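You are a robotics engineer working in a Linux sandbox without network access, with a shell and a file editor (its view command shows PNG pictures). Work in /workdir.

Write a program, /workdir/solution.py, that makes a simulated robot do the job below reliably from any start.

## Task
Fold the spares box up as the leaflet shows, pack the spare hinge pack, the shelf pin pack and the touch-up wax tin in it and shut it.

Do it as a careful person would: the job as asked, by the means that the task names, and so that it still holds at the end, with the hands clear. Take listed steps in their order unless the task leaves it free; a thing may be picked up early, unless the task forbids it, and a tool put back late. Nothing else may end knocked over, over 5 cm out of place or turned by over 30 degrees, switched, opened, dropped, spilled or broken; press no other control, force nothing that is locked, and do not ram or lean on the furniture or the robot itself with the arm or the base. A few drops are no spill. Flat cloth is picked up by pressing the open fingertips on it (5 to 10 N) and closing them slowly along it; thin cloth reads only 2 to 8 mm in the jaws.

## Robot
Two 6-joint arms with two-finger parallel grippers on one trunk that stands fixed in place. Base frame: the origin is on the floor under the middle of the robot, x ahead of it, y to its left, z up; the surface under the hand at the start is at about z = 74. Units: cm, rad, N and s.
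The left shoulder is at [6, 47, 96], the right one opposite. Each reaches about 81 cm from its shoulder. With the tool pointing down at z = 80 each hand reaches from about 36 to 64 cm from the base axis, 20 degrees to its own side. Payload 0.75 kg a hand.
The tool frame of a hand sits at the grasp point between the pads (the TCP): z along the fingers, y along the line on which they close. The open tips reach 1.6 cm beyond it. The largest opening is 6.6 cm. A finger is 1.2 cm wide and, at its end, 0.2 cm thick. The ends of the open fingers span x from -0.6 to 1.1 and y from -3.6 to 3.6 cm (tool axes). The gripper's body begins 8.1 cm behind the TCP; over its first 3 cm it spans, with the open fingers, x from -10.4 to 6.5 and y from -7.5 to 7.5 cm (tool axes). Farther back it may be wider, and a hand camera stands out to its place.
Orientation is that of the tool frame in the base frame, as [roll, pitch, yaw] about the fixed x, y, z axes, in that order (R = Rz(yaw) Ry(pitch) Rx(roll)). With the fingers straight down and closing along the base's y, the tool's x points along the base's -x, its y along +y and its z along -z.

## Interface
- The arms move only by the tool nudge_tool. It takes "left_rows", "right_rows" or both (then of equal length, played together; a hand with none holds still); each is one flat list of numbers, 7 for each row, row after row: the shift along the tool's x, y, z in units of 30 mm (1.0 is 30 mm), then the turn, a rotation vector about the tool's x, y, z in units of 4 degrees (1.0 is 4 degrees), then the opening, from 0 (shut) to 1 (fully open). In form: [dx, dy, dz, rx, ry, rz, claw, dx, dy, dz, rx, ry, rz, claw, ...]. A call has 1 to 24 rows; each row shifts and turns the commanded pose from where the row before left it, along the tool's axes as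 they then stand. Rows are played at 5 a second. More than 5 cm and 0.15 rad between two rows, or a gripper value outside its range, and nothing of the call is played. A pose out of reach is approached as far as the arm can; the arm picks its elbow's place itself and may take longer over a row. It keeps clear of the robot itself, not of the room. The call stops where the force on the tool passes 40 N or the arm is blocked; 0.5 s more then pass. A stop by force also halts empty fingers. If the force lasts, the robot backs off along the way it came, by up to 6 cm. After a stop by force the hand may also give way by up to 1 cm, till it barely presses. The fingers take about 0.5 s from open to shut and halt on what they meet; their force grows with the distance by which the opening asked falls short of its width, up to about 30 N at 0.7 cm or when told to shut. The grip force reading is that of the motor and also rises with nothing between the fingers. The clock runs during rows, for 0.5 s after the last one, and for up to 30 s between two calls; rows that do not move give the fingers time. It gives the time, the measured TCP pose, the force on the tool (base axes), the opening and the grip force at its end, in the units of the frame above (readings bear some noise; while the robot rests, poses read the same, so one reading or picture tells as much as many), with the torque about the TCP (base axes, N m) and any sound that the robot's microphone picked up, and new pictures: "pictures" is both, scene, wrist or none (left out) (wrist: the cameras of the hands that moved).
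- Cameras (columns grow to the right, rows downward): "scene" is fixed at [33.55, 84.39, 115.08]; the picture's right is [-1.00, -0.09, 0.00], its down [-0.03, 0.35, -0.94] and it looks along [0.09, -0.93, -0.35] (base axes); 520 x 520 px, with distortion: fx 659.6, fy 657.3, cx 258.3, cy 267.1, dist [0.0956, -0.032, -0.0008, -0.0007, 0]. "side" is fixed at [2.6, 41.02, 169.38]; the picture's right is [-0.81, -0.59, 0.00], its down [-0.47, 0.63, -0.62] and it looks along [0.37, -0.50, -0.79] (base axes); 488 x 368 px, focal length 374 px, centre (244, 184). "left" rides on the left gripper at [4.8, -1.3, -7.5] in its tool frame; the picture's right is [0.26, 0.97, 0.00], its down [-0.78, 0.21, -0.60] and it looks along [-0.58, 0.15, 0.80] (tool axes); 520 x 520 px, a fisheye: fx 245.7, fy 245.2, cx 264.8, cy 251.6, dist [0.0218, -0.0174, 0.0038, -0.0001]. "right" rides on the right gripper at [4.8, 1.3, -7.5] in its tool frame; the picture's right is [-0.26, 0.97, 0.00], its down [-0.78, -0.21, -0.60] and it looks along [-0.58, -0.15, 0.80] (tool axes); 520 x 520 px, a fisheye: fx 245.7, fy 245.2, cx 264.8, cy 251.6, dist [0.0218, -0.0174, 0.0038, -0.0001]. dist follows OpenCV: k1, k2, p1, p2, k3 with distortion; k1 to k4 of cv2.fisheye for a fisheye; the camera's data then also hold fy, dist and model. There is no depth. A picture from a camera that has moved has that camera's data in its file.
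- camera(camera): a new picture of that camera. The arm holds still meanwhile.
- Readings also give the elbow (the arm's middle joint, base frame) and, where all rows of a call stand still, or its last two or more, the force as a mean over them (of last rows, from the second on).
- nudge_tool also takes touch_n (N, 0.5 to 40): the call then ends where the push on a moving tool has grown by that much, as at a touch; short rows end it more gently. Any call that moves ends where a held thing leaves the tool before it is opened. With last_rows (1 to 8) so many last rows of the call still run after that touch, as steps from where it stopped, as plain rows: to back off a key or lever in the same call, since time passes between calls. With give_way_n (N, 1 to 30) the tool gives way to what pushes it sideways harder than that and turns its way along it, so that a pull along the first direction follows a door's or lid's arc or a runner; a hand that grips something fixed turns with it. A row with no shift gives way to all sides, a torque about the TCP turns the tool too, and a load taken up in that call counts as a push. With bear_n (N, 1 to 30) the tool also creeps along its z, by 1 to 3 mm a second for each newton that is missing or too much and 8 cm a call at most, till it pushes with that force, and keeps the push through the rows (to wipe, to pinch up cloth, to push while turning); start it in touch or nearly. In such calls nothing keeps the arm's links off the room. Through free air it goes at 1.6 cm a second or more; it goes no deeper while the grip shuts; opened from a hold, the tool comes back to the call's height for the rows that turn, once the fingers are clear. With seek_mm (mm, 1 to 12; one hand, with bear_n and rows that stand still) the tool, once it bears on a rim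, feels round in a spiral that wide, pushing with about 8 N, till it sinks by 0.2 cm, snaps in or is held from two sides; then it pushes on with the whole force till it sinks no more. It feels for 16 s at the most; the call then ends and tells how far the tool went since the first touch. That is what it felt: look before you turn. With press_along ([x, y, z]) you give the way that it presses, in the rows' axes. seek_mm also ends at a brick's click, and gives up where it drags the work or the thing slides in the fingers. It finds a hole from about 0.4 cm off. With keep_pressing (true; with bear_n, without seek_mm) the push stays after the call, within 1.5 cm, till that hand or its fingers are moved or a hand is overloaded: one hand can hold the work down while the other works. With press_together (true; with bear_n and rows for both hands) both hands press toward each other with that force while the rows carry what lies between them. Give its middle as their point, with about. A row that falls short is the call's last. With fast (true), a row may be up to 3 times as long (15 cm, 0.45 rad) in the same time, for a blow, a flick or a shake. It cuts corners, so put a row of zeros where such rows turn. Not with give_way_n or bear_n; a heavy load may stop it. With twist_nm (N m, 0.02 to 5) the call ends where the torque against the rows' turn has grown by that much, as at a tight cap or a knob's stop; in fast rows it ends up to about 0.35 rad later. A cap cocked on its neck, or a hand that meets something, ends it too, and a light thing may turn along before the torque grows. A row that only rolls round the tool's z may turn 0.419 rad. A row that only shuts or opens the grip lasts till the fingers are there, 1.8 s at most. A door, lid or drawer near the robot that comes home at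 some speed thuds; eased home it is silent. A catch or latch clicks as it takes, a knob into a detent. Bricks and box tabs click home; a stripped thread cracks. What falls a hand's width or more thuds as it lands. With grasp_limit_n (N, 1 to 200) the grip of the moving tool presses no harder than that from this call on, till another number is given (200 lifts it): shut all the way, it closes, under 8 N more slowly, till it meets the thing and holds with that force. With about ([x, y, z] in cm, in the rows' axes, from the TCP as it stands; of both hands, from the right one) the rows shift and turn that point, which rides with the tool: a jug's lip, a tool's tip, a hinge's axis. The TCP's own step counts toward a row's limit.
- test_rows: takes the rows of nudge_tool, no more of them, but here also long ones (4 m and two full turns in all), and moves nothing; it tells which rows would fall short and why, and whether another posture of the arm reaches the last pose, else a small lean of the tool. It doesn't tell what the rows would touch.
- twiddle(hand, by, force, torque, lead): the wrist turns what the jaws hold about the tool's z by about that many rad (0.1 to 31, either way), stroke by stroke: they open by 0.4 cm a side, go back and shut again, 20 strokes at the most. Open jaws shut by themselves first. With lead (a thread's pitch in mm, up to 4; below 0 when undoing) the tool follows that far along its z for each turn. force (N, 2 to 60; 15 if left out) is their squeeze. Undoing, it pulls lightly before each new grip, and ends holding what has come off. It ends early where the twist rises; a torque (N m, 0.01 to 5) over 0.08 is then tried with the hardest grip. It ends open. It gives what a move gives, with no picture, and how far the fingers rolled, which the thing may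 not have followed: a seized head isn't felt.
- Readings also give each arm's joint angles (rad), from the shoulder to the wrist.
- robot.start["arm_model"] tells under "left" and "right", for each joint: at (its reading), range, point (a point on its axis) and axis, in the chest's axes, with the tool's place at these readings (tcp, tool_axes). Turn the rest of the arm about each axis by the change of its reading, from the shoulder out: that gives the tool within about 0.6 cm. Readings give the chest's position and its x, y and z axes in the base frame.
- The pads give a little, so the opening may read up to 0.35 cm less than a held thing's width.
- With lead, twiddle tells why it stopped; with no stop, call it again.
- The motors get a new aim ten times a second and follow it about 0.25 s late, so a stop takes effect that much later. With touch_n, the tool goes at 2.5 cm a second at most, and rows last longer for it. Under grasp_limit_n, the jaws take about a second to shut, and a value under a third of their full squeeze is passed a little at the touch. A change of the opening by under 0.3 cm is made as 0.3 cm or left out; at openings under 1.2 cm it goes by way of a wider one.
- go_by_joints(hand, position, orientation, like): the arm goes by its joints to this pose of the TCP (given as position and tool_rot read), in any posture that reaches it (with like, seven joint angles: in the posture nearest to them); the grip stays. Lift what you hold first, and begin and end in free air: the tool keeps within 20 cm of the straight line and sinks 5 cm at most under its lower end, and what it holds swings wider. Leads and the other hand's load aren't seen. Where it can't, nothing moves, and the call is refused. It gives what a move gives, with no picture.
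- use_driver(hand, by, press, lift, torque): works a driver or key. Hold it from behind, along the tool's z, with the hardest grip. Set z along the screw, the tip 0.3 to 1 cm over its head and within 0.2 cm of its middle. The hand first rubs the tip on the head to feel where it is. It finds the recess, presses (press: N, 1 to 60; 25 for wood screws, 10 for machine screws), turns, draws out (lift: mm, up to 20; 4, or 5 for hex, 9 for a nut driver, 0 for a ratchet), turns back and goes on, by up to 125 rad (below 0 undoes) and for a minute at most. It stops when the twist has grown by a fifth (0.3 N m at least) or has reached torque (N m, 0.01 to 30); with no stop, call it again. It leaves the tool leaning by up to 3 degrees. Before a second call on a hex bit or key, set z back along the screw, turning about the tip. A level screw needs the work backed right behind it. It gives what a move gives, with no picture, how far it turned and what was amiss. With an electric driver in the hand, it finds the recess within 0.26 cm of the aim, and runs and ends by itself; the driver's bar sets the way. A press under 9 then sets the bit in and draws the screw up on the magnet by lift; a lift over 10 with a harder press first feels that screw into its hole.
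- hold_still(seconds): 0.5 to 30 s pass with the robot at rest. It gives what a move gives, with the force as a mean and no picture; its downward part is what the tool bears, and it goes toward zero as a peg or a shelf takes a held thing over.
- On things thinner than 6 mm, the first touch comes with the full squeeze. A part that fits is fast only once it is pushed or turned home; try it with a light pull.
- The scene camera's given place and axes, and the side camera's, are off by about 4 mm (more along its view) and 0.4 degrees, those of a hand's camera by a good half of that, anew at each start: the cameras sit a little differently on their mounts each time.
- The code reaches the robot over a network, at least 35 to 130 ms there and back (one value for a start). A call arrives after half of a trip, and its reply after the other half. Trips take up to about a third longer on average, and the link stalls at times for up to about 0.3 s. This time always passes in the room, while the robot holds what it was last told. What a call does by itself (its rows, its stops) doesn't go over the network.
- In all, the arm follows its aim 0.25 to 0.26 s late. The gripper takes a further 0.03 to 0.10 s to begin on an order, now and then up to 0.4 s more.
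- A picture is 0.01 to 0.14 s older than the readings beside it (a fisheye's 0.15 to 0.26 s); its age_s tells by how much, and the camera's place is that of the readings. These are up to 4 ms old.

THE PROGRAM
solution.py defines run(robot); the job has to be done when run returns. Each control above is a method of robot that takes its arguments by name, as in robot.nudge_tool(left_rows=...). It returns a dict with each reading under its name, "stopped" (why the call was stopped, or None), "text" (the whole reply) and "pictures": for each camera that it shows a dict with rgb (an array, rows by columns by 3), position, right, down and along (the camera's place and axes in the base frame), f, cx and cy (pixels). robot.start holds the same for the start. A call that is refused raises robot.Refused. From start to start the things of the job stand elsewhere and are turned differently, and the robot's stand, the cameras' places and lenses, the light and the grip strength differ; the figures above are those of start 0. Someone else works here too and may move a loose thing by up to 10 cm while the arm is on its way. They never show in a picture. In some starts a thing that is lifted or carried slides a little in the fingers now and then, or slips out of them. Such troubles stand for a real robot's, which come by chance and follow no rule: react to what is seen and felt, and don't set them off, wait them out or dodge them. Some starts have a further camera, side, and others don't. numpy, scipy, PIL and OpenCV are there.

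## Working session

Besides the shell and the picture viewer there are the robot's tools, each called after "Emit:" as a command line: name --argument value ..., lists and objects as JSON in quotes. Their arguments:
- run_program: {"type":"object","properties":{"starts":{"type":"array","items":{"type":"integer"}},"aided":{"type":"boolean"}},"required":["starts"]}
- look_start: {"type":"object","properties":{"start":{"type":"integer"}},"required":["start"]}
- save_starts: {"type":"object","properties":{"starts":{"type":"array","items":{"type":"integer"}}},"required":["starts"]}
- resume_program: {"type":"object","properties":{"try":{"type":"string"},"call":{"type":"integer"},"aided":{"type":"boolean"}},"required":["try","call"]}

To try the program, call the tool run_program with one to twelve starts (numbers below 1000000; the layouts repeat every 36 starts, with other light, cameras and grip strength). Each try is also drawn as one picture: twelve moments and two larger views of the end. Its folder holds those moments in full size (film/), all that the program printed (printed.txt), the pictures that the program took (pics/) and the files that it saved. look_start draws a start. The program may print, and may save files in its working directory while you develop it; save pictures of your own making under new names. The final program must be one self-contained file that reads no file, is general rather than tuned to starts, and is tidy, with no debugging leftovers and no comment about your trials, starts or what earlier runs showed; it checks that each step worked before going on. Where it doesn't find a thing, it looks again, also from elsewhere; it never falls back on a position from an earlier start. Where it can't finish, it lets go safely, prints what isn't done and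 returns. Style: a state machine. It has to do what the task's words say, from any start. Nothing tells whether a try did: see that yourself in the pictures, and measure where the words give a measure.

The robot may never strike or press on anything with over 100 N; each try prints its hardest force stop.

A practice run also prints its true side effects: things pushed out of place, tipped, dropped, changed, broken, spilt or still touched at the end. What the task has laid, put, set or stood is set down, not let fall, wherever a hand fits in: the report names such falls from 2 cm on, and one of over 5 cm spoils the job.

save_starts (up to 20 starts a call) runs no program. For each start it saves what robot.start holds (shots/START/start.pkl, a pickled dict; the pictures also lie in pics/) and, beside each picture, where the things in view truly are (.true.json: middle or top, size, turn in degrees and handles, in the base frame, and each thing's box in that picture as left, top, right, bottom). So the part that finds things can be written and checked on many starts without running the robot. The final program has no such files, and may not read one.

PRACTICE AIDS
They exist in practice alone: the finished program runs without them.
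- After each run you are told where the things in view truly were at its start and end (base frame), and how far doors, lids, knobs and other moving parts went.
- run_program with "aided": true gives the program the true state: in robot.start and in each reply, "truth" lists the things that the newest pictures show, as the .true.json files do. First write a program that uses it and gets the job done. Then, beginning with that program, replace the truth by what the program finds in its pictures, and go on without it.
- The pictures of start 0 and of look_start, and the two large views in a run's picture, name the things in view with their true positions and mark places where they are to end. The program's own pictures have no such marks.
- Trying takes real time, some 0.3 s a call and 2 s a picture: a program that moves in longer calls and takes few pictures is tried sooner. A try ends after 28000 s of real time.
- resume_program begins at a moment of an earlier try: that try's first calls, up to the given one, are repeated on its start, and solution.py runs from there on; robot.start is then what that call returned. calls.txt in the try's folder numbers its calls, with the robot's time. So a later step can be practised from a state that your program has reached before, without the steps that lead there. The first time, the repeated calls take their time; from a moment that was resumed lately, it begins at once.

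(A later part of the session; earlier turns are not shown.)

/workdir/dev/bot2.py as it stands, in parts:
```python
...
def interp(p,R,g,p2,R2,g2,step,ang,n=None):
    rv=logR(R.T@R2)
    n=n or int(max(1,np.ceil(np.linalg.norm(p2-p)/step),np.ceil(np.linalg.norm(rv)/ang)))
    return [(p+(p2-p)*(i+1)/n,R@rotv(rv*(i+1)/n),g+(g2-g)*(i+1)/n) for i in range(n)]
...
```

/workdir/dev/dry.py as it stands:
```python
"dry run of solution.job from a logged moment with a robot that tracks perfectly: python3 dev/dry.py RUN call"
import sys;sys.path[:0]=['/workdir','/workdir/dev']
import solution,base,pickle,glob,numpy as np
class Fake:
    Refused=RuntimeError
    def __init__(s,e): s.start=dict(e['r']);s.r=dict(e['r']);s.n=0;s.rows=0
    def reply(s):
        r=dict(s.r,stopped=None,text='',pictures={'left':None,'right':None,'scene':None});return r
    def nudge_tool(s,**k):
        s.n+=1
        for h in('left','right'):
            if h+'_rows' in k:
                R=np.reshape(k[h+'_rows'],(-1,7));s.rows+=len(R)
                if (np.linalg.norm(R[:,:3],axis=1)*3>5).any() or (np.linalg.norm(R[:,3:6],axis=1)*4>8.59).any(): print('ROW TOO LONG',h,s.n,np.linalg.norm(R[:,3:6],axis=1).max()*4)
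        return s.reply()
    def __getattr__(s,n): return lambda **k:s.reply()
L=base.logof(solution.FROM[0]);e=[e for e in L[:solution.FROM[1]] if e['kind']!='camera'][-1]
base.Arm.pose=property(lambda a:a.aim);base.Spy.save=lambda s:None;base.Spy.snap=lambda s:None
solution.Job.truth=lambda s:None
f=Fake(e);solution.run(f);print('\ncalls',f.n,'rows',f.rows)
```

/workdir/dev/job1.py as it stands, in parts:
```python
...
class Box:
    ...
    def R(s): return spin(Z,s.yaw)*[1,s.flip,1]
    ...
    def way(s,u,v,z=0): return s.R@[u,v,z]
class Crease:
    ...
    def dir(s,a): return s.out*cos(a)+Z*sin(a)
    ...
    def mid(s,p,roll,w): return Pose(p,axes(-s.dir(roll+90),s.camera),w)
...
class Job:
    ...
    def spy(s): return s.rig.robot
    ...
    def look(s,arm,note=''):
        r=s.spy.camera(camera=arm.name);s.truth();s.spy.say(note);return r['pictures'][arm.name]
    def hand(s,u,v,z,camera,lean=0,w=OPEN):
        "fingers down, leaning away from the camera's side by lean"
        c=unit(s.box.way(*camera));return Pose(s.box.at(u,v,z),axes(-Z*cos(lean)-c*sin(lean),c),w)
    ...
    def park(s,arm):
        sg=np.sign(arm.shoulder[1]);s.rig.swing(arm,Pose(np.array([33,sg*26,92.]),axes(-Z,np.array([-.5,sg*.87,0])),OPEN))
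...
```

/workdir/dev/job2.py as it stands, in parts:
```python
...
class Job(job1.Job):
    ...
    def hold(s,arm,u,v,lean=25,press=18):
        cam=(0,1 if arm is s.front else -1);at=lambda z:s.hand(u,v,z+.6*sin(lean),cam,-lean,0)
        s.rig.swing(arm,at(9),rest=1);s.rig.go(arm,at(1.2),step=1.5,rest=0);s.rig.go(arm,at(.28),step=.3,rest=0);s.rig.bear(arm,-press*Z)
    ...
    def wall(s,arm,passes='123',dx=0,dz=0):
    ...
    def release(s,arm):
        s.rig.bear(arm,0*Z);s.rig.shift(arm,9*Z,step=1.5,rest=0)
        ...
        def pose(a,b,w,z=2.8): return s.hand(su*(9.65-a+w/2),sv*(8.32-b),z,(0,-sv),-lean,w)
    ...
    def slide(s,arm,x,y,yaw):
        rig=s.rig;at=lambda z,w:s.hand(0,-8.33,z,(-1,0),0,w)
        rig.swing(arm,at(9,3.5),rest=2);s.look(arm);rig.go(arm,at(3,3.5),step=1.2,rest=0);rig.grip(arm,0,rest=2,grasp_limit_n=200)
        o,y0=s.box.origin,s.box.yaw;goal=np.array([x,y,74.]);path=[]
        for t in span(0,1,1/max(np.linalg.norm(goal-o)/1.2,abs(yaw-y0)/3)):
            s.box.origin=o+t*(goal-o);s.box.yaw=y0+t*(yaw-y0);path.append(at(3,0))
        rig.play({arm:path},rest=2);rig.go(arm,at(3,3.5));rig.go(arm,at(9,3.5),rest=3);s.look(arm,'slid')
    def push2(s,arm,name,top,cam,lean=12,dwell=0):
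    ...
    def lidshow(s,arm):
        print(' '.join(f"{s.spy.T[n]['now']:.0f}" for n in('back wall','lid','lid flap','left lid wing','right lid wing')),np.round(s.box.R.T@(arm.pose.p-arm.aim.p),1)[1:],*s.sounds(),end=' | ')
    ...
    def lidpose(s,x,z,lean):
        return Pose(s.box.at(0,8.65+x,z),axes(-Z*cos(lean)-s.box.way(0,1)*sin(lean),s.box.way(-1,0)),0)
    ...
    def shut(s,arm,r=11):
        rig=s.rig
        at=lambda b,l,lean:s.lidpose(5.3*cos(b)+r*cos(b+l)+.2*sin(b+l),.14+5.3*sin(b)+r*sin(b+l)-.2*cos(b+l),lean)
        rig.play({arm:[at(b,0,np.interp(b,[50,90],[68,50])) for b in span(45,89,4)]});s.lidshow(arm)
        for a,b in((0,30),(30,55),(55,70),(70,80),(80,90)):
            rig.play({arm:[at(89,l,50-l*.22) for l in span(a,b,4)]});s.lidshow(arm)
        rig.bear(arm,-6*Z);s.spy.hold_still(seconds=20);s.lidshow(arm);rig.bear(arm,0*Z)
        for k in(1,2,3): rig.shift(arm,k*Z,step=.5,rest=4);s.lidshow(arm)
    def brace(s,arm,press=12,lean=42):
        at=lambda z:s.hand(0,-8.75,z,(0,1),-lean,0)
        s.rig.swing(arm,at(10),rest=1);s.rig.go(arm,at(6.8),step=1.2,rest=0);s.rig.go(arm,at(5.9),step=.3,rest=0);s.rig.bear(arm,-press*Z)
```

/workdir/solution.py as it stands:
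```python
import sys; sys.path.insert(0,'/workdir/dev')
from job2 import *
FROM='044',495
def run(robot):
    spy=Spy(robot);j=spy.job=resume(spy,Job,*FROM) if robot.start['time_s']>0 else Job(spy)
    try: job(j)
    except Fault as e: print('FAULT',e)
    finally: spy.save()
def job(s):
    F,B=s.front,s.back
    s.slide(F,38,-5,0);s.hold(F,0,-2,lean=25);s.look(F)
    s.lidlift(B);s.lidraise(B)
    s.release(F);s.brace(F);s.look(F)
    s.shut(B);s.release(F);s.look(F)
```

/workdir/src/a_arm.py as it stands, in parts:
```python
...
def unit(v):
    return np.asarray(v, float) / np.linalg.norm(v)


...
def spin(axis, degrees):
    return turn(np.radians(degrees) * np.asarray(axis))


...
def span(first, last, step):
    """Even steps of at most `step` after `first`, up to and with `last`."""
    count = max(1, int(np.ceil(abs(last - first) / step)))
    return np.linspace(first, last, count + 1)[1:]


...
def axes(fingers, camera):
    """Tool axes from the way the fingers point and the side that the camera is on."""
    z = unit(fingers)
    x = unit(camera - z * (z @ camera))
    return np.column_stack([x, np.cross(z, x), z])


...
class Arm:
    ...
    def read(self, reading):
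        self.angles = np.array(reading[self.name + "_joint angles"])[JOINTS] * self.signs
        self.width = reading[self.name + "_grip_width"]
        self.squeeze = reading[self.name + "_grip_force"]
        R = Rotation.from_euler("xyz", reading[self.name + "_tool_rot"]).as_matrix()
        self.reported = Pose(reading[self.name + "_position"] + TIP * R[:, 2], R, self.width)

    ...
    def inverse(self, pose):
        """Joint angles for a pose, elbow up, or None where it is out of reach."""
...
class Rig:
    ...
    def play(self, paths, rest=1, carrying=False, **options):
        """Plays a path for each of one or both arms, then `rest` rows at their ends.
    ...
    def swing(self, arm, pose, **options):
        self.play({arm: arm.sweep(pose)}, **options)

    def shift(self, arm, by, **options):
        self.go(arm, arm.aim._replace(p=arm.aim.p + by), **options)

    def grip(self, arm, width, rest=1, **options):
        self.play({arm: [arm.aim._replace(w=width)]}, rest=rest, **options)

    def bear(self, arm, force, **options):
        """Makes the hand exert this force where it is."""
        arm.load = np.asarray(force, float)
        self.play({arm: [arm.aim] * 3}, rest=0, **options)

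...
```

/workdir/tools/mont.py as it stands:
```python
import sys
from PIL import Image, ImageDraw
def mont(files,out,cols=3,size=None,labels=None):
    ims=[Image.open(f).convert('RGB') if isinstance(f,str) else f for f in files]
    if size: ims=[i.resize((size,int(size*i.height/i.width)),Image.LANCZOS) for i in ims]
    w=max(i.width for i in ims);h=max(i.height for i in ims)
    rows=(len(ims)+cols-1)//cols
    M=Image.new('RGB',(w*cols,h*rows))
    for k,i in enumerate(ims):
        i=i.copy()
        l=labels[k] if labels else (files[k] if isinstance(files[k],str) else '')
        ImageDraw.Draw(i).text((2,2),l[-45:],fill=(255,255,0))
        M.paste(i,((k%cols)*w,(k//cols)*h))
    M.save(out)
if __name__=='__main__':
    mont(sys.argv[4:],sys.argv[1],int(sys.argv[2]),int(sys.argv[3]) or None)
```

Emit:
resume_program --try "044_start35" --call 495 --aided true

```text
start 35: the program ran to its end; ended at 1250 s after 52 calls; force stops 0; side effects: spares box lid is still touched; picture: runs/045_start35/film.png
truly, at the start (base frame, cm): spares box middle [37.0, -6.8, 74.1], turned -10.0 degrees; spare hinge pack middle [43.9, -41.1, 75.2], turned -14.0 degrees; spares box inside top [37.1, -6.7, 74.3], turned -10.0 degrees; shelf pin pack middle [34.0, -39.6, 75.1], turned -86.0 degrees; touch-up wax tin middle [58.3, 32.4, 75.2], turned 144.0 degrees; spares box back wall middle [39.1, 4.3, 74.1], turned to -0.0 degrees (shut 90.0, open 0.0); spares box left back ear middle [27.0, 6.5, 74.1], turned to 0.0 degrees (shut 90.0, open 0.0); spares box left side middle [24.9, -4.6, 74.1], turned to 0.0 degrees (shut 90.0, open 0.0); spares box lid middle [41.0, 14.9, 74.1], turned to 0.0 degrees (shut 90.0, open 0.0); spares box left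 lid wing middle [30.0, 17.3, 74.1], turned to 0.0 degrees (shut 90.0, open 0.0); spares box right back ear middle [51.2, 2.0, 74.1], turned to 0.0 degrees (shut 90.0, open 0.0); spares box right side middle [49.1, -9.0, 74.1], turned to 0.0 degrees (shut 90.0, open 0.0); spares box right lid wing middle [52.2, 13.2, 74.1], turned to 0.0 degrees (shut 90.0, open 0.0); spares box front wall middle [35.0, -18.0, 74.1], turned to -0.0 degrees (shut 90.0, open 0.0); spares box left front ear middle [22.9, -15.7, 74.1], turned to -0.0 degrees (shut 90.0, open 0.0); spares box inner wall middle [33.9, -23.8, 74.1], turned to -0.0 degrees (shut 90.0, open 0.0)
truly, at the end (base frame, cm): spares box middle [39.3, -5.6, 74.1], turned -2.0 degrees; spare hinge pack middle [43.9, -41.1, 75.2], turned -14.0 degrees; shelf pin pack middle [34.0, -39.6, 75.1], turned -86.0 degrees; touch-up wax tin middle [58.3, 32.4, 75.2], turned 144.0 degrees; spares box lid middle [39.3, -3.6, 83.6], turned to 63.3 degrees (shut 90.0, open 0.0); spares box lid flap middle [39.1, -11.9, 85.9], turned to 84.8 degrees (shut 90.0, open 0.0); spares box left lid wing middle [30.0, -4.6, 82.0], turned to 88.5 degrees (shut 90.0, open 0.0); spares box wall top middle [39.0, -13.9, 79.5], turned to 80.7 degrees (shut 90.0, open 0.0); spares box right lid wing middle [48.5, -5.2, 82.0], turned to 89.6 degrees (shut 90.0, open 0.0); spares box inner wall middle [39.0, -13.5, 77.0], turned to 98.4 degrees (shut 90.0, open 0.0); spares box front wall middle [39.0, -14.2, 76.8], turned to 89.5 degrees (shut 90.0, open 0.0); spares box left side middle [29.6, -5.2, 76.8], turned to 90.1 degrees (shut 90.0, open 0.0); spares box back wall middle [39.6, 3.3, 76.8], turned to 86.1 degrees (shut 90.0, open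 0.0); spares box right side middle [48.9, -5.9, 76.8], turned to 89.7 degrees (shut 90.0, open 0.0); spares box left back ear middle [32.8, 3.0, 76.8], turned to 89.4 degrees (shut 90.0, open 0.0); spares box right back ear middle [46.3, 2.6, 76.8], turned to 89.4 degrees (shut 90.0, open 0.0)
truly, parts that move: spares box back wall turns from 90 (shut) to 0 (open) degrees: -0 at the start, -0.3 to 90.7 on the way, 86.1 at the end; spares box left back ear turns from 90 (shut) to 0 (open) degrees: 0 at the start, -25.5 to 148.2 on the way, 89.4 at the end; spares box left side turns from 90 (shut) to 0 (open) degrees: 0 at the start, 0 to 90.3 on the way, 90.1 at the end; spares box lid turns from 90 (shut) to 0 (open) degrees: 0 at the start, -0.1 to 75.8 on the way, 63.3 at the end; spares box left lid wing turns from 90 (shut) to 0 (open) degrees: 0 at the start, 0 to 148.7 on the way, 88.5 at the end; spares box right back ear turns from 90 (shut) to 0 (open) degrees: 0 at the start, -22.3 to 144.4 on the way, 89.4 at the end; spares box right side turns from 90 (shut) to 0 (open) degrees: 0 at the start, 0 to 90 on the way, 89.7 at the end; spares box right lid wing turns from 90 (shut) to 0 (open) degrees: 0 at the start, 0 to 151.2 on the way, 89.6 at the end
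#497  ls=90 rs=90 lfe=90? rfe=90? lbe=88 rbe=86 fw=90 top=80 in=99 flap=104 lw=89 rw=90? | 39.9 -10.7 2 
#503 slid ls=90 rs=90 lfe=90? rfe=90? lbe=88 rbe=86 fw=90 top=80 in=99 flap=103 lw=89 rw=90? | 38.5 -5.2 -1 
#508  ls=90 rs=90 lfe=90? rfe=90? lbe=88 rbe=86 fw=90 top=80 in=99 flap=103 lw=89 rw=90? | 38.5 -5.2 -1 
0 16 73 89 90 [ 0.3 -0.2] | 13 2 86 89 90 [-0.1 -0.2] | #516 lifted ls=90 rs=90 lfe=90? rfe=90? lbe=88 rbe=86 fw=90 top=80 in=99 bw=13 lid=2 flap=86 lw=89 rw=90? | 38.5 -5.2 -1 
13 2 86 89 90 [ 0.2 -0.3] | 13 9 86 89 90 [ 0.2 -0.3] | 49 14 86 89 90 [ 0.4 -0.4] | 81 14 86 89 90 [ 0.4 -0.5] | 82 3 86 89 90 [ 0.2 -0.5] | #525 raised ls=90 rs=90 lfe=90? rfe=90? lbe=88 rbe=86 fw=90 top=80 in=99 bw=82? lid=3 flap=86 lw=89 rw=90 | 38.5 -5.1 -1 
#532  ls=90 rs=90 lfe=90? rfe=90? lbe=88 rbe=86? fw=90 top=80 in=99 bw=37 lid=3 flap=86 lw=89 rw=90 | 38.5 -5.1 -1 
81 9 86 89 90 [ 0.3 -0.5] | 90 24 86 89 90 [ 0.4 -0.3] | 90 50 86 89 90 [ 0.2 -0. ] | 90 66 86 89 90 [0.2 0. ] | 90 73 88 89 90 [0.1 0.6] | 91 73 90 89 90 [-0.3  2.5] | 91 74 86 88 90 [-0.3  2.6] | 89 76 84 88 90 [-0.1  1.4] | 90 72 84 88 90 [ 0.1 -0. ] | 86 63 84 88 90 [ 0.2 -0.6] | #547  ls=90 rs=90 lfe=90? rfe=90? lbe=89 rbe=89 fw=90 top=81 in=98 bw=86 lid=63 flap=85 lw=88 rw=90 | 39.3 -5.6 -2
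```

```bash
cd /workdir; ls runs/045_start35/film runs/045_start35/pics | tr '\n' ' ' | tail -c 600; python3 tools/mont.py v/m.png 2 520 runs/045_start35/film/1[01]*.png $(ls runs/045_start35/pics/*.png | tail -2)
```

```text
runs/045_start35/film: 00_795s.png 01_848s.png 02_906s.png 03_906s.png 04_954s.png 05_1007s.png 06_1062s.png 07_1118s.png 08_1178s.png 09_1178s.png 10_1242s.png 11_1250s.png  runs/045_start35/pics: 568_right.json 568_right.png 570_right.json 570_right.png 576_right.json 576_right.png 581_right.json 581_right.png 589_left.json 589_left.png 599_left.json 599_left.png 606_right.json 606_right.png 622_right.json 622_right.png 
```

View /workdir/v/m.png

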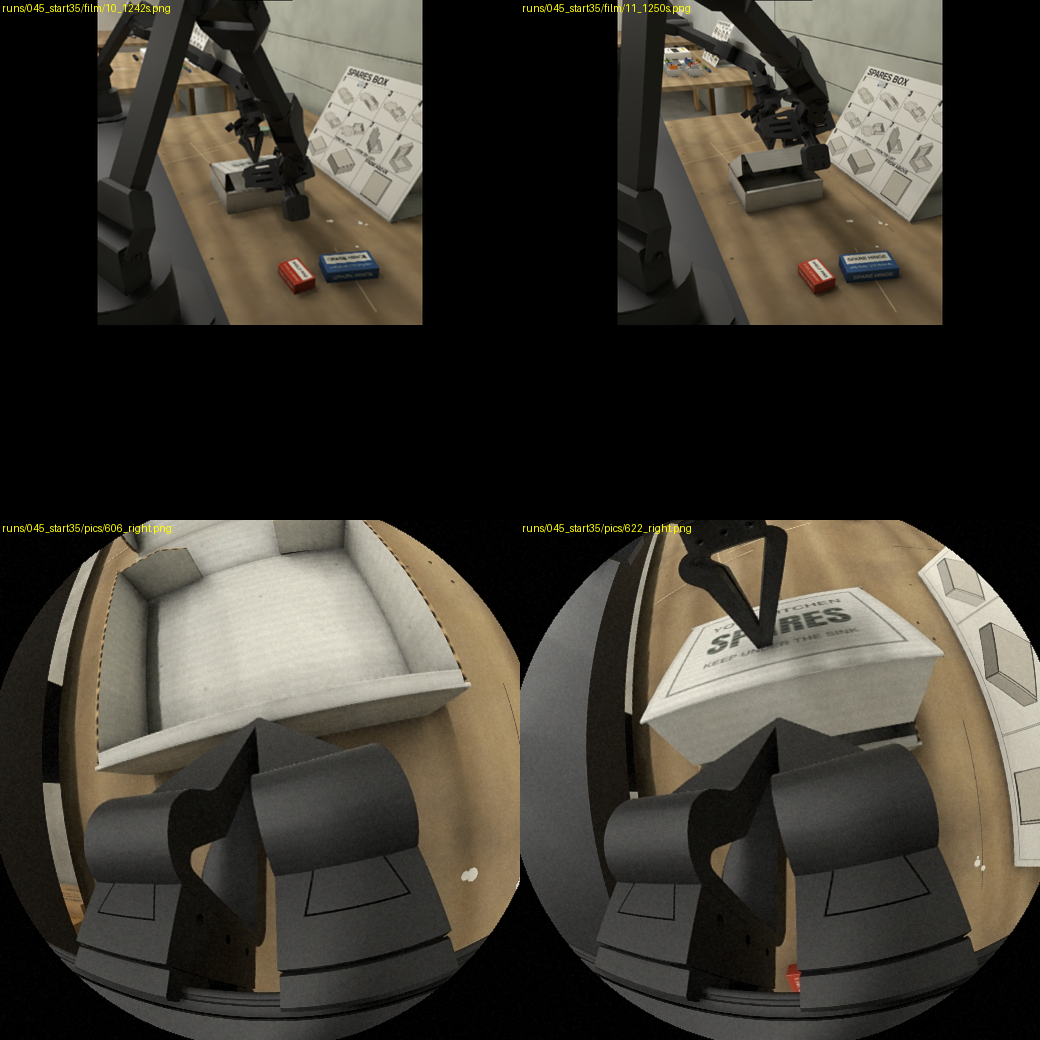

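```bash
cd /workdir; cat >> dev/job2.py <<'E'
    def shut2(s,arm,F,r=11,dwell=25):
        rig=s.rig
        at=lambda b,l,lean:s.lidpose(5.3*cos(b)+r*cos(b+l)+.2*sin(b+l),.14+5.3*sin(b)+r*sin(b+l)-.2*cos(b+l),lean)
        lid=lambda a,b:[at(89,l,50-l*.22) for l in span(a,b,3)]
        rig.play({arm:[at(b,0,np.interp(b,[50,90],[68,50])) for b in span(45,89,4)]+lid(0,55)});s.lidshow(arm)
        tuck=lambda v,z:s.hand(0,v-.8,z,(0,1),-45,0)
        rig.bear(F,0*Z);rig.go(F,tuck(-9.5,7),tuck(-10.5,7),step=.6)
        rig.play({arm:lid(55,69)});s.lidshow(arm);s.look(F)
        rig.go(F,tuck(-7.0,7),step=.5,rest=2);s.lidshow(F)
        rig.play({arm:lid(69,80),F:[tuck(v,7) for v in(-7,-7,-7.2,-7.4)]},rest=2);s.lidshow(arm)
        rig.go(F,tuck(-10.5,7.5),step=.6);rig.play({arm:lid(80,91)});s.lidshow(arm)
        rig.bear(arm,-6*Z);s.lidshow(arm);s.spy.hold_still(seconds=dwell);s.lidshow(arm);rig.bear(arm,0*Z)
        rig.shift(arm,7*Z,step=.5,rest=4);s.lidshow(arm);s.spy.hold_still(seconds=20);s.lidshow(arm);rig.shift(F,6*Z,rest=3);s.look(F)
E
python3 - <<'E'
s=open('/workdir/solution.py').read()
s=s[:s.index('def job')].replace("FROM='044',495","FROM='045',532")+'''def job(s):
    F,B=s.front,s.back
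    s.shut2(B,F)
'''
open('/workdir/solution.py','w').write(s)
E
python3 dev/dry.py | tail -2 | cut -c1-300
```

```text
calls 13 rows 111
```

Emit:
resume_program --try "045_start35" --call 532 --aided true

```text
start 35: the program ran to its end; ended at 1281 s after 17 calls; force stops 0; side effects: spares box lid is still touched; picture: runs/046_start35/film.png
truly, at the start (base frame, cm): spares box middle [37.0, -6.8, 74.1], turned -10.0 degrees; spare hinge pack middle [43.9, -41.1, 75.2], turned -14.0 degrees; spares box inside top [37.1, -6.7, 74.3], turned -10.0 degrees; shelf pin pack middle [34.0, -39.6, 75.1], turned -86.0 degrees; touch-up wax tin middle [58.3, 32.4, 75.2], turned 144.0 degrees; spares box back wall middle [39.1, 4.3, 74.1], turned to -0.0 degrees (shut 90.0, open 0.0); spares box left back ear middle [27.0, 6.5, 74.1], turned to 0.0 degrees (shut 90.0, open 0.0); spares box left side middle [24.9, -4.6, 74.1], turned to 0.0 degrees (shut 90.0, open 0.0); spares box lid middle [41.0, 14.9, 74.1], turned to 0.0 degrees (shut 90.0, open 0.0); spares box left lid wing middle [30.0, 17.3, 74.1], turned to 0.0 degrees (shut 90.0, open 0.0); spares box right back ear middle [51.2, 2.0, 74.1], turned to 0.0 degrees (shut 90.0, open 0.0); spares box right side middle [49.1, -9.0, 74.1], turned to 0.0 degrees (shut 90.0, open 0.0); spares box right lid wing middle [52.2, 13.2, 74.1], turned to 0.0 degrees (shut 90.0, open 0.0); spares box front wall middle [35.0, -18.0, 74.1], turned to -0.0 degrees (shut 90.0, open 0.0); spares box left front ear middle [22.9, -15.7, 74.1], turned to -0.0 degrees (shut 90.0, open 0.0); spares box inner wall middle [33.9, -23.8, 74.1], turned to -0.0 degrees (shut 90.0, open 0.0)
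truly, at the end (base frame, cm): spares box middle [38.6, -5.9, 74.1], turned -1.0 degrees; spare hinge pack middle [43.9, -41.1, 75.2], turned -14.0 degrees; spares box inside top [38.6, -5.7, 74.3], turned -1.0 degrees; shelf pin pack middle [34.0, -39.6, 75.1], turned -86.0 degrees; touch-up wax tin middle [58.3, 32.4, 75.2], turned 144.0 degrees; spares box lid flap middle [38.5, -10.7, 86.8], turned to 103.0 degrees (shut 90.0, open 0.0); spares box lid middle [38.6, -3.2, 84.2], turned to 61.6 degrees (shut 90.0, open 0.0); spares box wall top middle [38.5, -14.2, 79.5], turned to 80.0 degrees (shut 90.0, open 0.0); spares box right lid wing middle [47.8, -4.8, 82.7], turned to 89.6 degrees (shut 90.0, open 0.0); spares box left lid wing middle [29.3, -4.6, 82.7], turned to 88.5 degrees (shut 90.0, open 0.0); spares box front wall middle [38.5, -14.6, 76.8], turned to 89.6 degrees (shut 90.0, open 0.0); spares box inner wall middle [38.5, -13.9, 77.0], turned to 99.1 degrees (shut 90.0, open 0.0); spares box back wall middle [38.7, 3.1, 76.8], turned to 82.8 degrees (shut 90.0, open 0.0); spares box right side middle [48.2, -6.0, 76.8], turned to 89.7 degrees (shut 90.0, open 0.0); spares box left side middle [28.9, -5.8, 76.8], turned to 90.1 degrees (shut 90.0, open 0.0); spares box right back ear middle [45.4, 2.4, 76.8], turned to 89.2 degrees (shut 90.0, open 0.0)
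truly, parts that move: spares box back wall turns from 90 (shut) to 0 (open) degrees: -0 at the start, -0 to 90.5 on the way, 82.8 at the end; spares box left back ear turns from 90 (shut) to 0 (open) degrees: 0 at the start, 0 to 90 on the way, 89.3 at the end; spares box left side turns from 90 (shut) to 0 (open) degrees: 0 at the start, 0 to 90.2 on the way, 90.1 at the end; spares box lid turns from 90 (shut) to 0 (open) degrees: 0 at the start, 0 to 92.4 on the way, 61.6 at the end; spares box left lid wing turns from 90 (shut) to 0 (open) degrees: 0 at the start, 0 to 88.6 on the way, 88.5 at the end; spares box right back ear turns from 90 (shut) to 0 (open) degrees: 0 at the start, 0 to 90 on the way, 89.2 at the end; spares box right side turns from 90 (shut) to 0 (open) degrees: 0 at the start, 0 to 89.8 on the way, 89.7 at the end; spares box right lid wing turns from 90 (shut) to 0 (open) degrees: 0 at the start, 0 to 89.7 on the way, 89.6 at the end
90 50 86 89 90 [ 0.3 -0.1] | 90 65 86 89 90 [ 0.2 -0.2] | #538  ls=90 rs=90 lfe=90? rfe=90? lbe=90? rbe=90 fw=90 top=80 in=99 bw=90 lid=65 flap=86 lw=89 rw=90 | 38.5 -5.3 -1 
90 65 98 89 90 [-0.  -0.2] | 90 77 108 89 90 [ 0.2 -0.1] | 90 89 103 89 90 [ 0.2 -0. ] | 90 92 103 89 90 [ 0.3 -0.6] | 90 92 103 88 90 [ 0.3 -0.6] | 83 64 103 88 90 [ 0.1 -0.5] | 83 62 103 88 90 [ 0.1 -0.5] | #549  ls=90 rs=90 lfe=90? rfe=90? lbe=89? rbe=89 fw=90 top=80 in=99 bw=83 lid=62 flap=103 lw=88 rw=90 | 38.6 -5.9 -1
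```

```bash
cd /workdir
cat >> dev/job2.py <<'E'
    def scoop(s,arm,x0,z0,top=92,R=16.3):
        rig=s.rig;z=max(z0-2.5,.45);lean=min(62,46+5*z)
        rig.swing(arm,s.lidpose(x0+2,z+9,lean));rig.go(arm,s.lidpose(x0+2,z,lean),s.lidpose(x0-1,z,lean),step=1.2)
        a1=np.degrees(np.arctan2(z,x0-1));r1=np.hypot(z,x0-1)
        at=lambda a:s.lidpose(*(np.interp(a,[a1,a1+12,65],[r1,r1-2,R])*np.array([cos(a),sin(a)])+.2*np.array([sin(a),-cos(a)])+[0,.14]),np.interp(a,[a1,a1+12,50,90],[lean,66,66,50]))
        for a,b in((a1,35),(35,60),(60,top)): rig.play({arm:[at(t) for t in span(a,b,3)]},rest=2);s.lidshow(arm)
        return at
    def backwall(s,arm):
        rig=s.rig;f=s.box.angle['lid flap'];at=s.scoop(arm,21.62+4.43*cos(f),4.43*sin(f));s.spy.hold_still(seconds=3)
        rig.play({arm:[at(t) for t in span(92,38,5)]});rig.shift(arm,s.box.way(0,9,0),rest=0);rig.swing(arm,s.lidpose(10,28,0),rest=3);s.look(arm,'up')
        a0=s.box.angle['back wall']+s.box.angle['lid']*.75+8
        at=lambda a:s.lidpose(20*cos(a),.3+20*sin(a),0)
        rig.go(arm,s.lidpose(20*cos(a0),28,0),at(a0),rest=0);rig.play({arm:[at(a) for a in span(a0,0,4)]});s.lidshow(arm);s.spy.hold_still(seconds=15)
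        rig.play({arm:[at(a) for a in span(0,40,5)]},rest=3);s.look(arm,'laid')
    def lidlift2(s,arm,top=40):
        rig=s.rig;c=Crease(s.box,(0,8.65),(0,1),(-1,0),0);A=s.box.angle;f=A['lid flap'];a0=A['back wall']+.75*A['lid']
        at=lambda a,w,up=0:c.mid(c.origin+21.62*c.dir(a)+(2.4+up)*c.dir(a+f),a+f-90,w)
        rig.swing(arm,at(a0,4,6),rest=1);rig.go(arm,at(a0,4),step=1.2,rest=0);rig.grip(arm,0,rest=2,grasp_limit_n=200)
        rig.play({arm:[at(a,0) for a in span(a0,top,3)]});s.lidshow(arm);s.spy.hold_still(seconds=6)
        rig.play({arm:[at(a,0) for a in span(top,25,4)]});rig.go(arm,at(25,5),at(25,5,6),rest=3);s.look(arm,'lifted')
    def shut3(s,arm,F,r=9.5,dwell=10):
        rig=s.rig;A=s.box.angle;a0=A['back wall']+.75*A['lid'];s.scoop(arm,21.62*cos(a0),21.62*sin(a0),89,5.3+r);s.spy.hold_still(seconds=20)
        at=lambda b,l,lean:s.lidpose(5.3*cos(b)+r*cos(b+l)+.2*sin(b+l),.14+5.3*sin(b)+r*sin(b+l)-.2*cos(b+l),lean)
        lid=lambda a,b:[at(89,l,50-l*.22) for l in span(a,b,3)]
        rig.play({arm:lid(0,50)});s.lidshow(arm)
        tuck=lambda v,z:s.hand(0,v-.8,z,(0,1),-45,0)
        rig.bear(F,0*Z);rig.go(F,tuck(-9.5,7),tuck(-11.5,8.5),step=.6)
        rig.play({arm:lid(50,70)});s.lidshow(arm);s.look(F)
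        rig.go(F,tuck(-9,7.8),step=.5,rest=2);s.lidshow(F);rig.go(F,tuck(-7.0,7.5),step=.5,rest=2);s.lidshow(F)
        rig.play({arm:lid(70,82),F:[tuck(v,7.2) for v in(-7,-7,-7.2,-7.4)]},rest=2);s.lidshow(arm)
        rig.go(F,tuck(-10.5,7.5),step=.6);rig.play({arm:lid(82,91)});s.lidshow(arm)
        rig.bear(arm,-6*Z);s.lidshow(arm);s.spy.hold_still(seconds=dwell);s.lidshow(arm);rig.bear(arm,0*Z)
        rig.shift(arm,8*Z,step=.5,rest=4);s.lidshow(arm);s.spy.hold_still(seconds=20);s.lidshow(arm);rig.shift(F,6*Z,rest=3);s.look(F)
E
grep -n "def job" -A12 runs/044_start35/solution.py
```

```text
9:def job(s):
10-    F,B=s.front,s.back
11-    s.slide(F,35.5,-2,0)
12-    for su in(1,-1):
13-        s.park(B);s.clamp(F,su,-1.5,lean=15);s.ear2(B,su,1,152,lean=20 if su>0 else 12,dwell=15);s.unclamp(F)
14-    s.park(B);s.slide(F,40,-10,0);s.park(F)
15-    for n in('right lid wing','left lid wing'): s.flange(B,n,want=24)
16-    s.park(B);s.hold(F,0,16.2,lean=30)
17-    for n in('right lid wing','left lid wing'): s.push2(B,n,148,(0,-1),dwell=15)
18-    s.push2(B,'lid flap',168,(-1,0),lean=0,dwell=30)
19-    s.park(B);s.release(F);s.look(F)
```

```bash
cd /workdir; cat >> dev/job2.py <<'E'
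    def pack(s,arm,name,u,v):
        rig=s.rig;t=s.spy.T[name];p=np.r_[t['centre'][:2],74.6];out=unit(np.r_[(p-arm.shoulder)[:2],0]);best=None
        for y in ([t['yaw'],t['yaw']+180] if 'tin' not in name else range(0,360,30)):
            for sv in(1,-1):
                a=Pose(p,axes(-Z,spin(Z,y)@X),OPEN);b=s.hand(u,v,.9,(0,sv),-sv*np.sign(-arm.shoulder[1])*0,0)
                qs=[arm.inverse(a),arm.inverse(b)]
                if all(q is not None for q in qs):
                    c=abs(qs[0][5])+abs(qs[1][5])
                    if best is None or c<best[0]:best=c,a,b
        c,a,b=best;up=lambda p,z:p._replace(p=p.p+z*Z)
        rig.swing(arm,up(a,12),rest=1);rig.go(arm,up(a,3),rest=0);rig.go(arm,a,step=.8);rig.grip(arm,0,rest=4,grasp_limit_n=20);w=arm.width;print(name,w,arm.squeeze,end=' ')
        a=a._replace(w=0);rig.go(arm,up(a,12),rest=0,carrying=True);rig.swing(arm,up(b,12),carrying=True);rig.go(arm,up(b,1),rest=2,carrying=True);print(arm.pose.p-arm.aim.p,end=' ')
        rig.go(arm,b,step=.3,carrying=True);rig.grip(arm,w+.9,rest=3);rig.shift(arm,12*Z,step=1.5,rest=3);s.look(arm);t=s.spy.T[name];print(s.box.R.T@(t['centre']-s.box.origin))
E
python3 - <<'E'
s=open('/workdir/solution.py').read()
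s=s[:s.index('def job')].replace("FROM='045',532","FROM='044',457")+'''def job(s):
    F,B=s.front,s.back
    s.hold(F,0,-2,lean=25);s.backwall(B);s.park(B);s.release(F);s.hold(F,0,16.2,lean=30);s.look(F)
    for n in('right lid wing','left lid wing'): s.push2(B,n,150,(0,-1),dwell=15)
    s.push2(B,'lid flap',128,(-1,0),lean=0)
    s.park(B);s.release(F);s.look(F)
    s.pack(F,'spare hinge pack',-3.6,0);s.pack(F,'shelf pin pack',3.8,-3.1);s.park(F);s.pack(B,'touch-up wax tin',3.8,3.3)
    s.park(B);s.brace(F);s.look(F);s.lidlift2(B);s.shut3(B,F)
'''
open('/workdir/solution.py','w').write(s)
E
python3 dev/dry.py | tail -3 | cut -c1-300
```

```text
[  3.92 -30.34   1.2 ]
shelf pin pack 6.53 0.0 [0. 0. 0.] #535  ls=90? rs=90? lfe=90? rfe=90? lbe=88? rbe=86? fw=90? top=80? in=99? flap=25? lw=33? rw=35? | 39.7 -10.8 1 
[ -5.97 -28.75   1.1 ]Traceback (most recent call last):
  File "/workdir/dev/dry.py", line 20, in <module>
    f=Fake(e);solution.run(f);print('\ncalls',f.n,'rows',f.rows)
              ~~~~~~~~~~~~^^^
  File "/workdir/solution.py", line 6, in run
    try: job(j)
         ~~~^^^
  File "/workdir/solution.py", line 15, in job
    s.pack(F,'spare hinge pack',-3.6,0);s.pack(F,'shelf pin pack',3.8,-3.1);s.park(F);s.pack(B,'touch-up wax tin',3.8,3.3)
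                                                                                      ~~~~~~^^^^^^^^^^^^^^^^^^^^^^^^^^^^^^
  File "/workdir/dev/job2.py", line 253, in pack
    c,a,b=best;up=lambda p,z:p._replace(p=p.p+z*Z)
    ^^^^^
TypeError: cannot unpack non-iterable NoneType object
```

```bash
cd /workdir; python3 - <<'E'
s=open('/workdir/solution.py').read()
s=s.replace("    s.hold(F,0,-2,lean=25);s.backwall","    s.slide(F,39,-5,0);s.hold(F,0,-2,lean=25);s.backwall").replace("-3.6,0)","3.6,0)").replace("3.8,-3.1","-3.8,-3.1").replace("3.8,3.3","-3.8,3.3")
open('/workdir/solution.py','w').write(s)
E
python3 dev/dry.py | tail -2 | cut -c1-300
```

```text
calls 111 rows 982
```

Emit:
resume_program --try "044_start35" --call 457 --aided true

```text
start 35: the program ran to its end; ended at 1369 s after 139 calls; force stops 0; side effects: spares box lid is still touched; picture: runs/047_start35/film.png
truly, at the start (base frame, cm): spares box middle [37.0, -6.8, 74.1], turned -10.0 degrees; spare hinge pack middle [43.9, -41.1, 75.2], turned -14.0 degrees; spares box inside top [37.1, -6.7, 74.3], turned -10.0 degrees; shelf pin pack middle [34.0, -39.6, 75.1], turned -86.0 degrees; touch-up wax tin middle [58.3, 32.4, 75.2], turned 144.0 degrees; spares box back wall middle [39.1, 4.3, 74.1], turned to -0.0 degrees (shut 90.0, open 0.0); spares box left back ear middle [27.0, 6.5, 74.1], turned to 0.0 degrees (shut 90.0, open 0.0); spares box left side middle [24.9, -4.6, 74.1], turned to 0.0 degrees (shut 90.0, open 0.0); spares box lid middle [41.0, 14.9, 74.1], turned to 0.0 degrees (shut 90.0, open 0.0); spares box left lid wing middle [30.0, 17.3, 74.1], turned to 0.0 degrees (shut 90.0, open 0.0); spares box right back ear middle [51.2,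 2.0, 74.1], turned to 0.0 degrees (shut 90.0, open 0.0); spares box right side middle [49.1, -9.0, 74.1], turned to 0.0 degrees (shut 90.0, open 0.0); spares box right lid wing middle [52.2, 13.2, 74.1], turned to 0.0 degrees (shut 90.0, open 0.0); spares box front wall middle [35.0, -18.0, 74.1], turned to -0.0 degrees (shut 90.0, open 0.0); spares box left front ear middle [22.9, -15.7, 74.1], turned to -0.0 degrees (shut 90.0, open 0.0); spares box inner wall middle [33.9, -23.8, 74.1], turned to -0.0 degrees (shut 90.0, open 0.0)
truly, at the end (base frame, cm): spares box middle [39.6, -5.1, 74.1], turned 1.0 degrees; spare hinge pack middle [43.0, -5.5, 75.5], turned 91.0 degrees; spares box inside top [39.6, -4.9, 74.3], turned 1.0 degrees; shelf pin pack middle [35.7, -8.1, 75.4], turned -91.0 degrees; touch-up wax tin middle [35.6, -2.3, 75.5], turned 84.0 degrees; spares box lid flap middle [39.7, -9.4, 91.6], turned to 1.2 degrees (shut 90.0, open 0.0); spares box lid middle [39.6, -1.7, 84.8], turned to 57.9 degrees (shut 90.0, open 0.0); spares box wall top middle [39.7, -13.4, 79.5], turned to 80.1 degrees (shut 90.0, open 0.0); spares box left lid wing middle [30.4, -3.4, 83.5], turned to 88.6 degrees (shut 90.0, open 0.0); spares box right lid wing middle [48.8, -3.2, 83.5], turned to 89.6 degrees (shut 90.0, open 0.0); spares box front wall middle [39.7, -13.8, 76.8], turned to 89.6 degrees (shut 90.0, open 0.0); spares box inner wall middle [39.7, -13.1, 77.0], turned to 99.0 degrees (shut 90.0, open 0.0); spares box right front ear middle [46.4, -13.4, 76.8], turned to 89.6 degrees (shut 90.0, open 0.0); spares box back wall middle [39.6, 4.0, 76.8], turned to 80.4 degrees (shut 90.0, open 0.0); spares box left side middle [30.0, -5.2, 76.8], turned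 to 90.1 degrees (shut 90.0, open 0.0); spares box right side middle [49.3, -5.0, 76.8], turned to 89.7 degrees (shut 90.0, open 0.0)
truly, parts that move: spares box back wall turns from 90 (shut) to 0 (open) degrees: -0 at the start, -0.3 to 90.5 on the way, 80.4 at the end; spares box left back ear turns from 90 (shut) to 0 (open) degrees: 0 at the start, -25.5 to 148.2 on the way, 90 at the end; spares box left side turns from 90 (shut) to 0 (open) degrees: 0 at the start, 0 to 90.3 on the way, 90.1 at the end; spares box lid turns from 90 (shut) to 0 (open) degrees: 0 at the start, -0.1 to 92.2 on the way, 57.9 at the end; spares box left lid wing turns from 90 (shut) to 0 (open) degrees: 0 at the start, 0 to 149.5 on the way, 88.6 at the end; spares box right back ear turns from 90 (shut) to 0 (open) degrees: 0 at the start, -22.3 to 144.4 on the way, 89.4 at the end; spares box right side turns from 90 (shut) to 0 (open) degrees: 0 at the start, 0 to 90 on the way, 89.7 at the end; spares box right lid wing turns from 90 (shut) to 0 (open) degrees: 0 at the start, 0 to 152.1 on the way, 89.6 at the end
=88 rbe=86 fw=90 top=80 in=99 flap=25 lw=33 rw=35? | 39.7 -10.8 1 
#465 slid ls=90 rs=90 lfe=90? rfe=90? lbe=88 rbe=86 fw=90 top=80 in=99 flap=25 lw=33 rw=35? | 39.1 -5.3 0 
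0 24 26 33 35 [ 0.5 -0.1] | 0 25 26 33 35 [ 0.4 -0.2] | 75 23 26 33 35 [ 0.2 -0.2] | #479 up ls=90 rs=90 lfe=90 rfe=90? lbe=88 rbe=86 fw=90 top=80 in=99 bw=32 lid=9 flap=26 lw=33? rw=35? | 39.2 -5.2 0 
32 -0 26 33 35 [0.1 0.1] | #484 laid ls=90 rs=90 lfe=90? rfe=90 lbe=88 rbe=86 fw=90 top=80 in=99 lid=2 flap=26 lw=33? rw=35? | 39.2 -5.2 0 
#492  ls=90 rs=90 lfe=90? rfe=90? lbe=88 rbe=86 fw=90? top=80 in=99 flap=26 lw=33 rw=35 | 39.2 -5.2 0 2
[6.56 2N 139]#502 pushed ls=90 rs=90 lfe=90? rfe=90? lbe=88 rbe=86 fw=90? top=80 in=99 flap=26 lw=33 rw=90 | 39.5 -5.0 3 2
[6.53 2N 146]#512 pushed ls=90 rs=90 lfe=90? rfe=90? lbe=88 rbe=86 fw=90? top=80 in=99 flap=26 lw=89 rw=90 | 39.4 -5.2 2 2
[6.53 1N 123]#520 pushed ls=90 rs=90 lfe=90? rfe=90? lbe=88 rbe=86 fw=90 top=80 in=99 flap=62 lw=89 rw=90 | 39.4 -5.2 2 2
#524  ls=90 rs=90 lfe=90? rfe=90? lbe=88 rbe=86 fw=90 top=80 in=99 bw=2 lid=3 flap=62 lw=89 rw=90 | 39.4 -5.2 2 
spare hinge pack 4.94 20.0 [-0.09 -0.   -0.28] #535  ls=90 rs=90 lfe=90? rfe=90? lbe=88 rbe=86 fw=90 top=80 in=99 bw=2 lid=3 flap=62 lw=89 rw=90? | 39.4 -5.2 2 
[ 3.28 -0.52  1.5 ]
shelf pin pack 4.13 18.7 [-0.01 -0.13 -0.14] #546  ls=90 rs=90 lfe=90? rfe=90? lbe=88 rbe=86 fw=90 top=80 in=99 bw=2 lid=3 flap=62 lw=89 rw=90? | 39.4 -5.2 2 
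[-3.91 -2.96  1.4 ]
touch-up wax tin 4.32 18.0 [-0.16  0.15 -0.27] #558  ls=90 rs=90 lfe=90 rfe=90? lbe=88 rbe=86 fw=90 top=80 in=99 bw=2 lid=3 flap=62? lw=89 rw=90? | 39.4 -5.2 2 
[-4.01  2.65  1.5 ]
#565  ls=90 rs=90 lfe=90 rfe=90? lbe=88 rbe=86 fw=90 top=80 in=99 bw=2? lid=3 flap=62 lw=89 rw=90? | 39.4 -5.2 2 
2 10 60 89 90 [-0.2 -0.2] | #573 lifted ls=90 rs=90 lfe=90? rfe=90 lbe=88 rbe=86? fw=90 top=80 in=99 bw=2? lid=6 flap=60 lw=89 rw=90 | 39.4 -4.7 2 
30 10 60 89 90 [ 0.1 -0.1] | 50 14 60 89 90 [ 0.3 -0.2] | 77 16 60 89 90 [ 0.2 -0.3] | 90 44 60 89 90 [0.1 0.1] | 90 66 60 89 90 [0. 0.] | #584  ls=90? rs=90 lfe=90? rfe=90 lbe=90? rbe=90 fw=90 top=80 in=99 bw=90 lid=66 flap=60 lw=89 rw=90 | 39.5 -4.9 2 
90 66 63 89 90 [ 0.2 -0.1] | 90 65 83 89 90 [-0.7 -0.6] | 90 67 83 89 90 [-0.2  1.8] | 87 89 -28 89 90 [-0.1  0.4] | 88 92 -28 89 90 [ 0.1 -0. ] | 88 92 -25 89 90 [ 0.1 -0. ] | 87 87 1 89 90 [ 0.1 -0.4] | 87 86 1 89 90 [ 0.1 -0.4] | #596  ls=90 rs=90 lfe=90? rfe=90 lbe=90? rbe=89? fw=90 top=80 in=99 bw=80 lid=58 lw=89 rw=90 | 39.6 -5.1 1
```

```bash
cd /workdir; cat >> dev/job2.py <<'E'
    def tuck(s,arm,F,r=9.5,dwell=10,l0=70):
        rig=s.rig;d=lambda a:np.array([cos(a),sin(a)]);A=s.box.angle
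        at=lambda b,l,lean:s.lidpose(5.3*cos(b)+r*cos(b+l)+.2*sin(b+l),.14+5.3*sin(b)+r*sin(b+l)-.2*cos(b+l),lean)
        lid=lambda l:at(89,l,50-l*.22)
        def tip(l,f,rho):
            v,z=np.array([8.65,5.44])+16.32*d(90+l)+rho*d(90+l+f)+.14*d(l+f)-.78
            return s.hand(0,v,max(z,6.7),(0,1),-45,0)
        off=l0-A['lid'];f0=A['lid flap'];rig.play({arm:[lid(l) for l in span(l0,70+off,3)]});s.lidshow(arm)
        rig.go(F,tip(70,f0-22,3),step=.7)
        for a,b in((f0-22,85),(85,108)): rig.play({F:[tip(70,f,3) for f in span(a,b,7)]},rest=2);s.lidshow(F)
        ls=span(70,80,2)
        rig.play({arm:[lid(l+off) for l in ls],F:[tip(l,108-(l-70)*.6,3-(l-70)*.2) for l in ls]},rest=2);s.lidshow(arm)
        rig.shift(F,s.box.way(0,-3.5,1),step=.6);rig.play({arm:[lid(l) for l in span(80+off,92,3)]});s.lidshow(arm)
        rig.bear(arm,-6*Z);s.lidshow(arm);s.spy.hold_still(seconds=dwell);s.lidshow(arm);rig.bear(arm,0*Z)
        rig.shift(arm,10*Z,step=.5,rest=4);s.lidshow(arm);s.spy.hold_still(seconds=20);s.lidshow(arm);rig.shift(F,6*Z,rest=3);s.look(F)
E
python3 - <<'E'
s=open('/workdir/solution.py').read()
s=s[:s.index('def job')].replace("FROM='044',457","FROM='047',584")+'''def job(s):
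    F,B=s.front,s.back
    s.look(F);s.tuck(B,F)
'''
open('/workdir/solution.py','w').write(s)
E
python3 dev/dry.py | tail -1 | cut -c1-300
```

```text
calls 11 rows 84
```

Emit:
resume_program --try "047_start35" --call 584 --aided true

```text
start 35: the program ran to its end; ended at 1373 s after 15 calls; force stops 0; side effects: spares box lid is still touched; picture: runs/048_start35/film.png
truly, at the start (base frame, cm): spares box middle [37.0, -6.8, 74.1], turned -10.0 degrees; spare hinge pack middle [43.9, -41.1, 75.2], turned -14.0 degrees; spares box inside top [37.1, -6.7, 74.3], turned -10.0 degrees; shelf pin pack middle [34.0, -39.6, 75.1], turned -86.0 degrees; touch-up wax tin middle [58.3, 32.4, 75.2], turned 144.0 degrees; spares box back wall middle [39.1, 4.3, 74.1], turned to -0.0 degrees (shut 90.0, open 0.0); spares box left back ear middle [27.0, 6.5, 74.1], turned to 0.0 degrees (shut 90.0, open 0.0); spares box left side middle [24.9, -4.6, 74.1], turned to 0.0 degrees (shut 90.0, open 0.0); spares box lid middle [41.0, 14.9, 74.1], turned to 0.0 degrees (shut 90.0, open 0.0); spares box left lid wing middle [30.0, 17.3, 74.1], turned to 0.0 degrees (shut 90.0, open 0.0); spares box right back ear middle [51.2, 2.0, 74.1], turned to 0.0 degrees (shut 90.0, open 0.0); spares box right side middle [49.1, -9.0, 74.1], turned to 0.0 degrees (shut 90.0, open 0.0); spares box right lid wing middle [52.2, 13.2, 74.1], turned to 0.0 degrees (shut 90.0, open 0.0); spares box front wall middle [35.0, -18.0, 74.1], turned to -0.0 degrees (shut 90.0, open 0.0); spares box left front ear middle [22.9, -15.7, 74.1], turned to -0.0 degrees (shut 90.0, open 0.0); spares box inner wall middle [33.9, -23.8, 74.1], turned to -0.0 degrees (shut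 90.0, open 0.0)
truly, at the end (base frame, cm): spares box middle [39.7, -4.9, 74.1], turned 2.0 degrees; spare hinge pack middle [43.0, -5.2, 75.5], turned 92.0 degrees; spares box inside top [39.6, -4.7, 74.3], turned 2.0 degrees; shelf pin pack middle [35.9, -8.0, 75.4], turned -89.0 degrees; touch-up wax tin middle [35.6, -2.2, 75.5], turned 85.0 degrees; spares box lid flap middle [39.8, -8.6, 91.0], turned to 47.5 degrees (shut 90.0, open 0.0); spares box lid middle [39.5, -0.7, 85.2], turned to 56.6 degrees (shut 90.0, open 0.0); spares box wall top middle [40.0, -13.2, 79.5], turned to 80.2 degrees (shut 90.0, open 0.0); spares box left lid wing middle [30.3, -2.8, 84.0], turned to 89.0 degrees (shut 90.0, open 0.0); spares box right lid wing middle [48.8, -2.1, 84.0], turned to 90.1 degrees (shut 90.0, open 0.0); spares box front wall middle [40.0, -13.5, 76.8], turned to 89.6 degrees (shut 90.0, open 0.0); spares box inner wall middle [40.0, -12.8, 77.0], turned to 98.9 degrees (shut 90.0, open 0.0); spares box back wall middle [39.3, 4.4, 76.8], turned to 77.5 degrees (shut 90.0, open 0.0); spares box left side middle [30.0, -5.2, 76.8], turned to 90.1 degrees (shut 90.0, open 0.0); spares box right side middle [49.3, -4.5, 76.8], turned to 89.7 degrees (shut 90.0, open 0.0); spares box left back ear middle [32.6, 3.2, 76.8], turned to 88.9 degrees (shut 90.0, open 0.0)
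truly, parts that move: spares box back wall turns from 90 (shut) to 0 (open) degrees: -0 at the start, -0.1 to 90.5 on the way, 77.5 at the end; spares box left back ear turns from 90 (shut) to 0 (open) degrees: 0 at the start, 0 to 90.1 on the way, 88.9 at the end; spares box left side turns from 90 (shut) to 0 (open) degrees: 0 at the start, 0 to 90.2 on the way, 90.1 at the end; spares box lid turns from 90 (shut) to 0 (open) degrees: 0 at the start, 0 to 86.9 on the way, 56.6 at the end; spares box left lid wing turns from 90 (shut) to 0 (open) degrees: 0 at the start, 0 to 149.5 on the way, 89 at the end; spares box right back ear turns from 90 (shut) to 0 (open) degrees: 0 at the start, 0 to 90 on the way, 89.7 at the end; spares box right side turns from 90 (shut) to 0 (open) degrees: 0 at the start, 0 to 89.8 on the way, 89.7 at the end; spares box right lid wing turns from 90 (shut) to 0 (open) degrees: 0 at the start, 0 to 152.1 on the way, 90.1 at the end
#585  ls=90? rs=90 lfe=90? rfe=90? lbe=90 rbe=90 fw=90 top=80 in=99 bw=90 lid=66 flap=60 lw=89 rw=90 | 39.5 -4.9 2 
90 71 60 89 90 [0.1 0. ] | 90 72 75 89 90 [ 0.1 -0.1] | 86 77 84 89 90 [-0.1 -0.1] | 90 75 81 89 90 [-0.2  1.1] | 90 86 36 89 90 [-0.2  0.7] | 90 86 33 89 90 [-0.2  0.6] | 90 87 28 89 90 [-0.2  0.6] | 79 57 48 89 90 [ 0.1 -0.4] | 78 57 48 89 90 [ 0.1 -0.4] | #599  ls=90 rs=90 lfe=90? rfe=90? lbe=89 rbe=90? fw=90 top=80 in=99 bw=78 lid=57 flap=48 lw=89 rw=90 | 39.7 -4.9 2
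```

```bash
cd /workdir; python3 - <<'E'
s=open('dev/job2.py').read()
s=s.replace("+.14*d(l+f)-.78","+.14*d(l+f)-.3").replace("max(z,6.7),(0,1),-45,0)","max(z,6.6),(0,1),-45,0)").replace("(85,108))","(85,116))").replace("108-(l-70)*.6,3-(l-70)*.2","116-(l-70)*.6,3-(l-70)*.15").replace("ls=span(70,80,2)","ls=span(70,78,2)").replace("span(80+off,92,3)","span(78+off,92,3)")
open('dev/job2.py','w').write(s)
E
python3 dev/dry.py | tail -1 | cut -c1-300
```

```text
calls 11 rows 85
```

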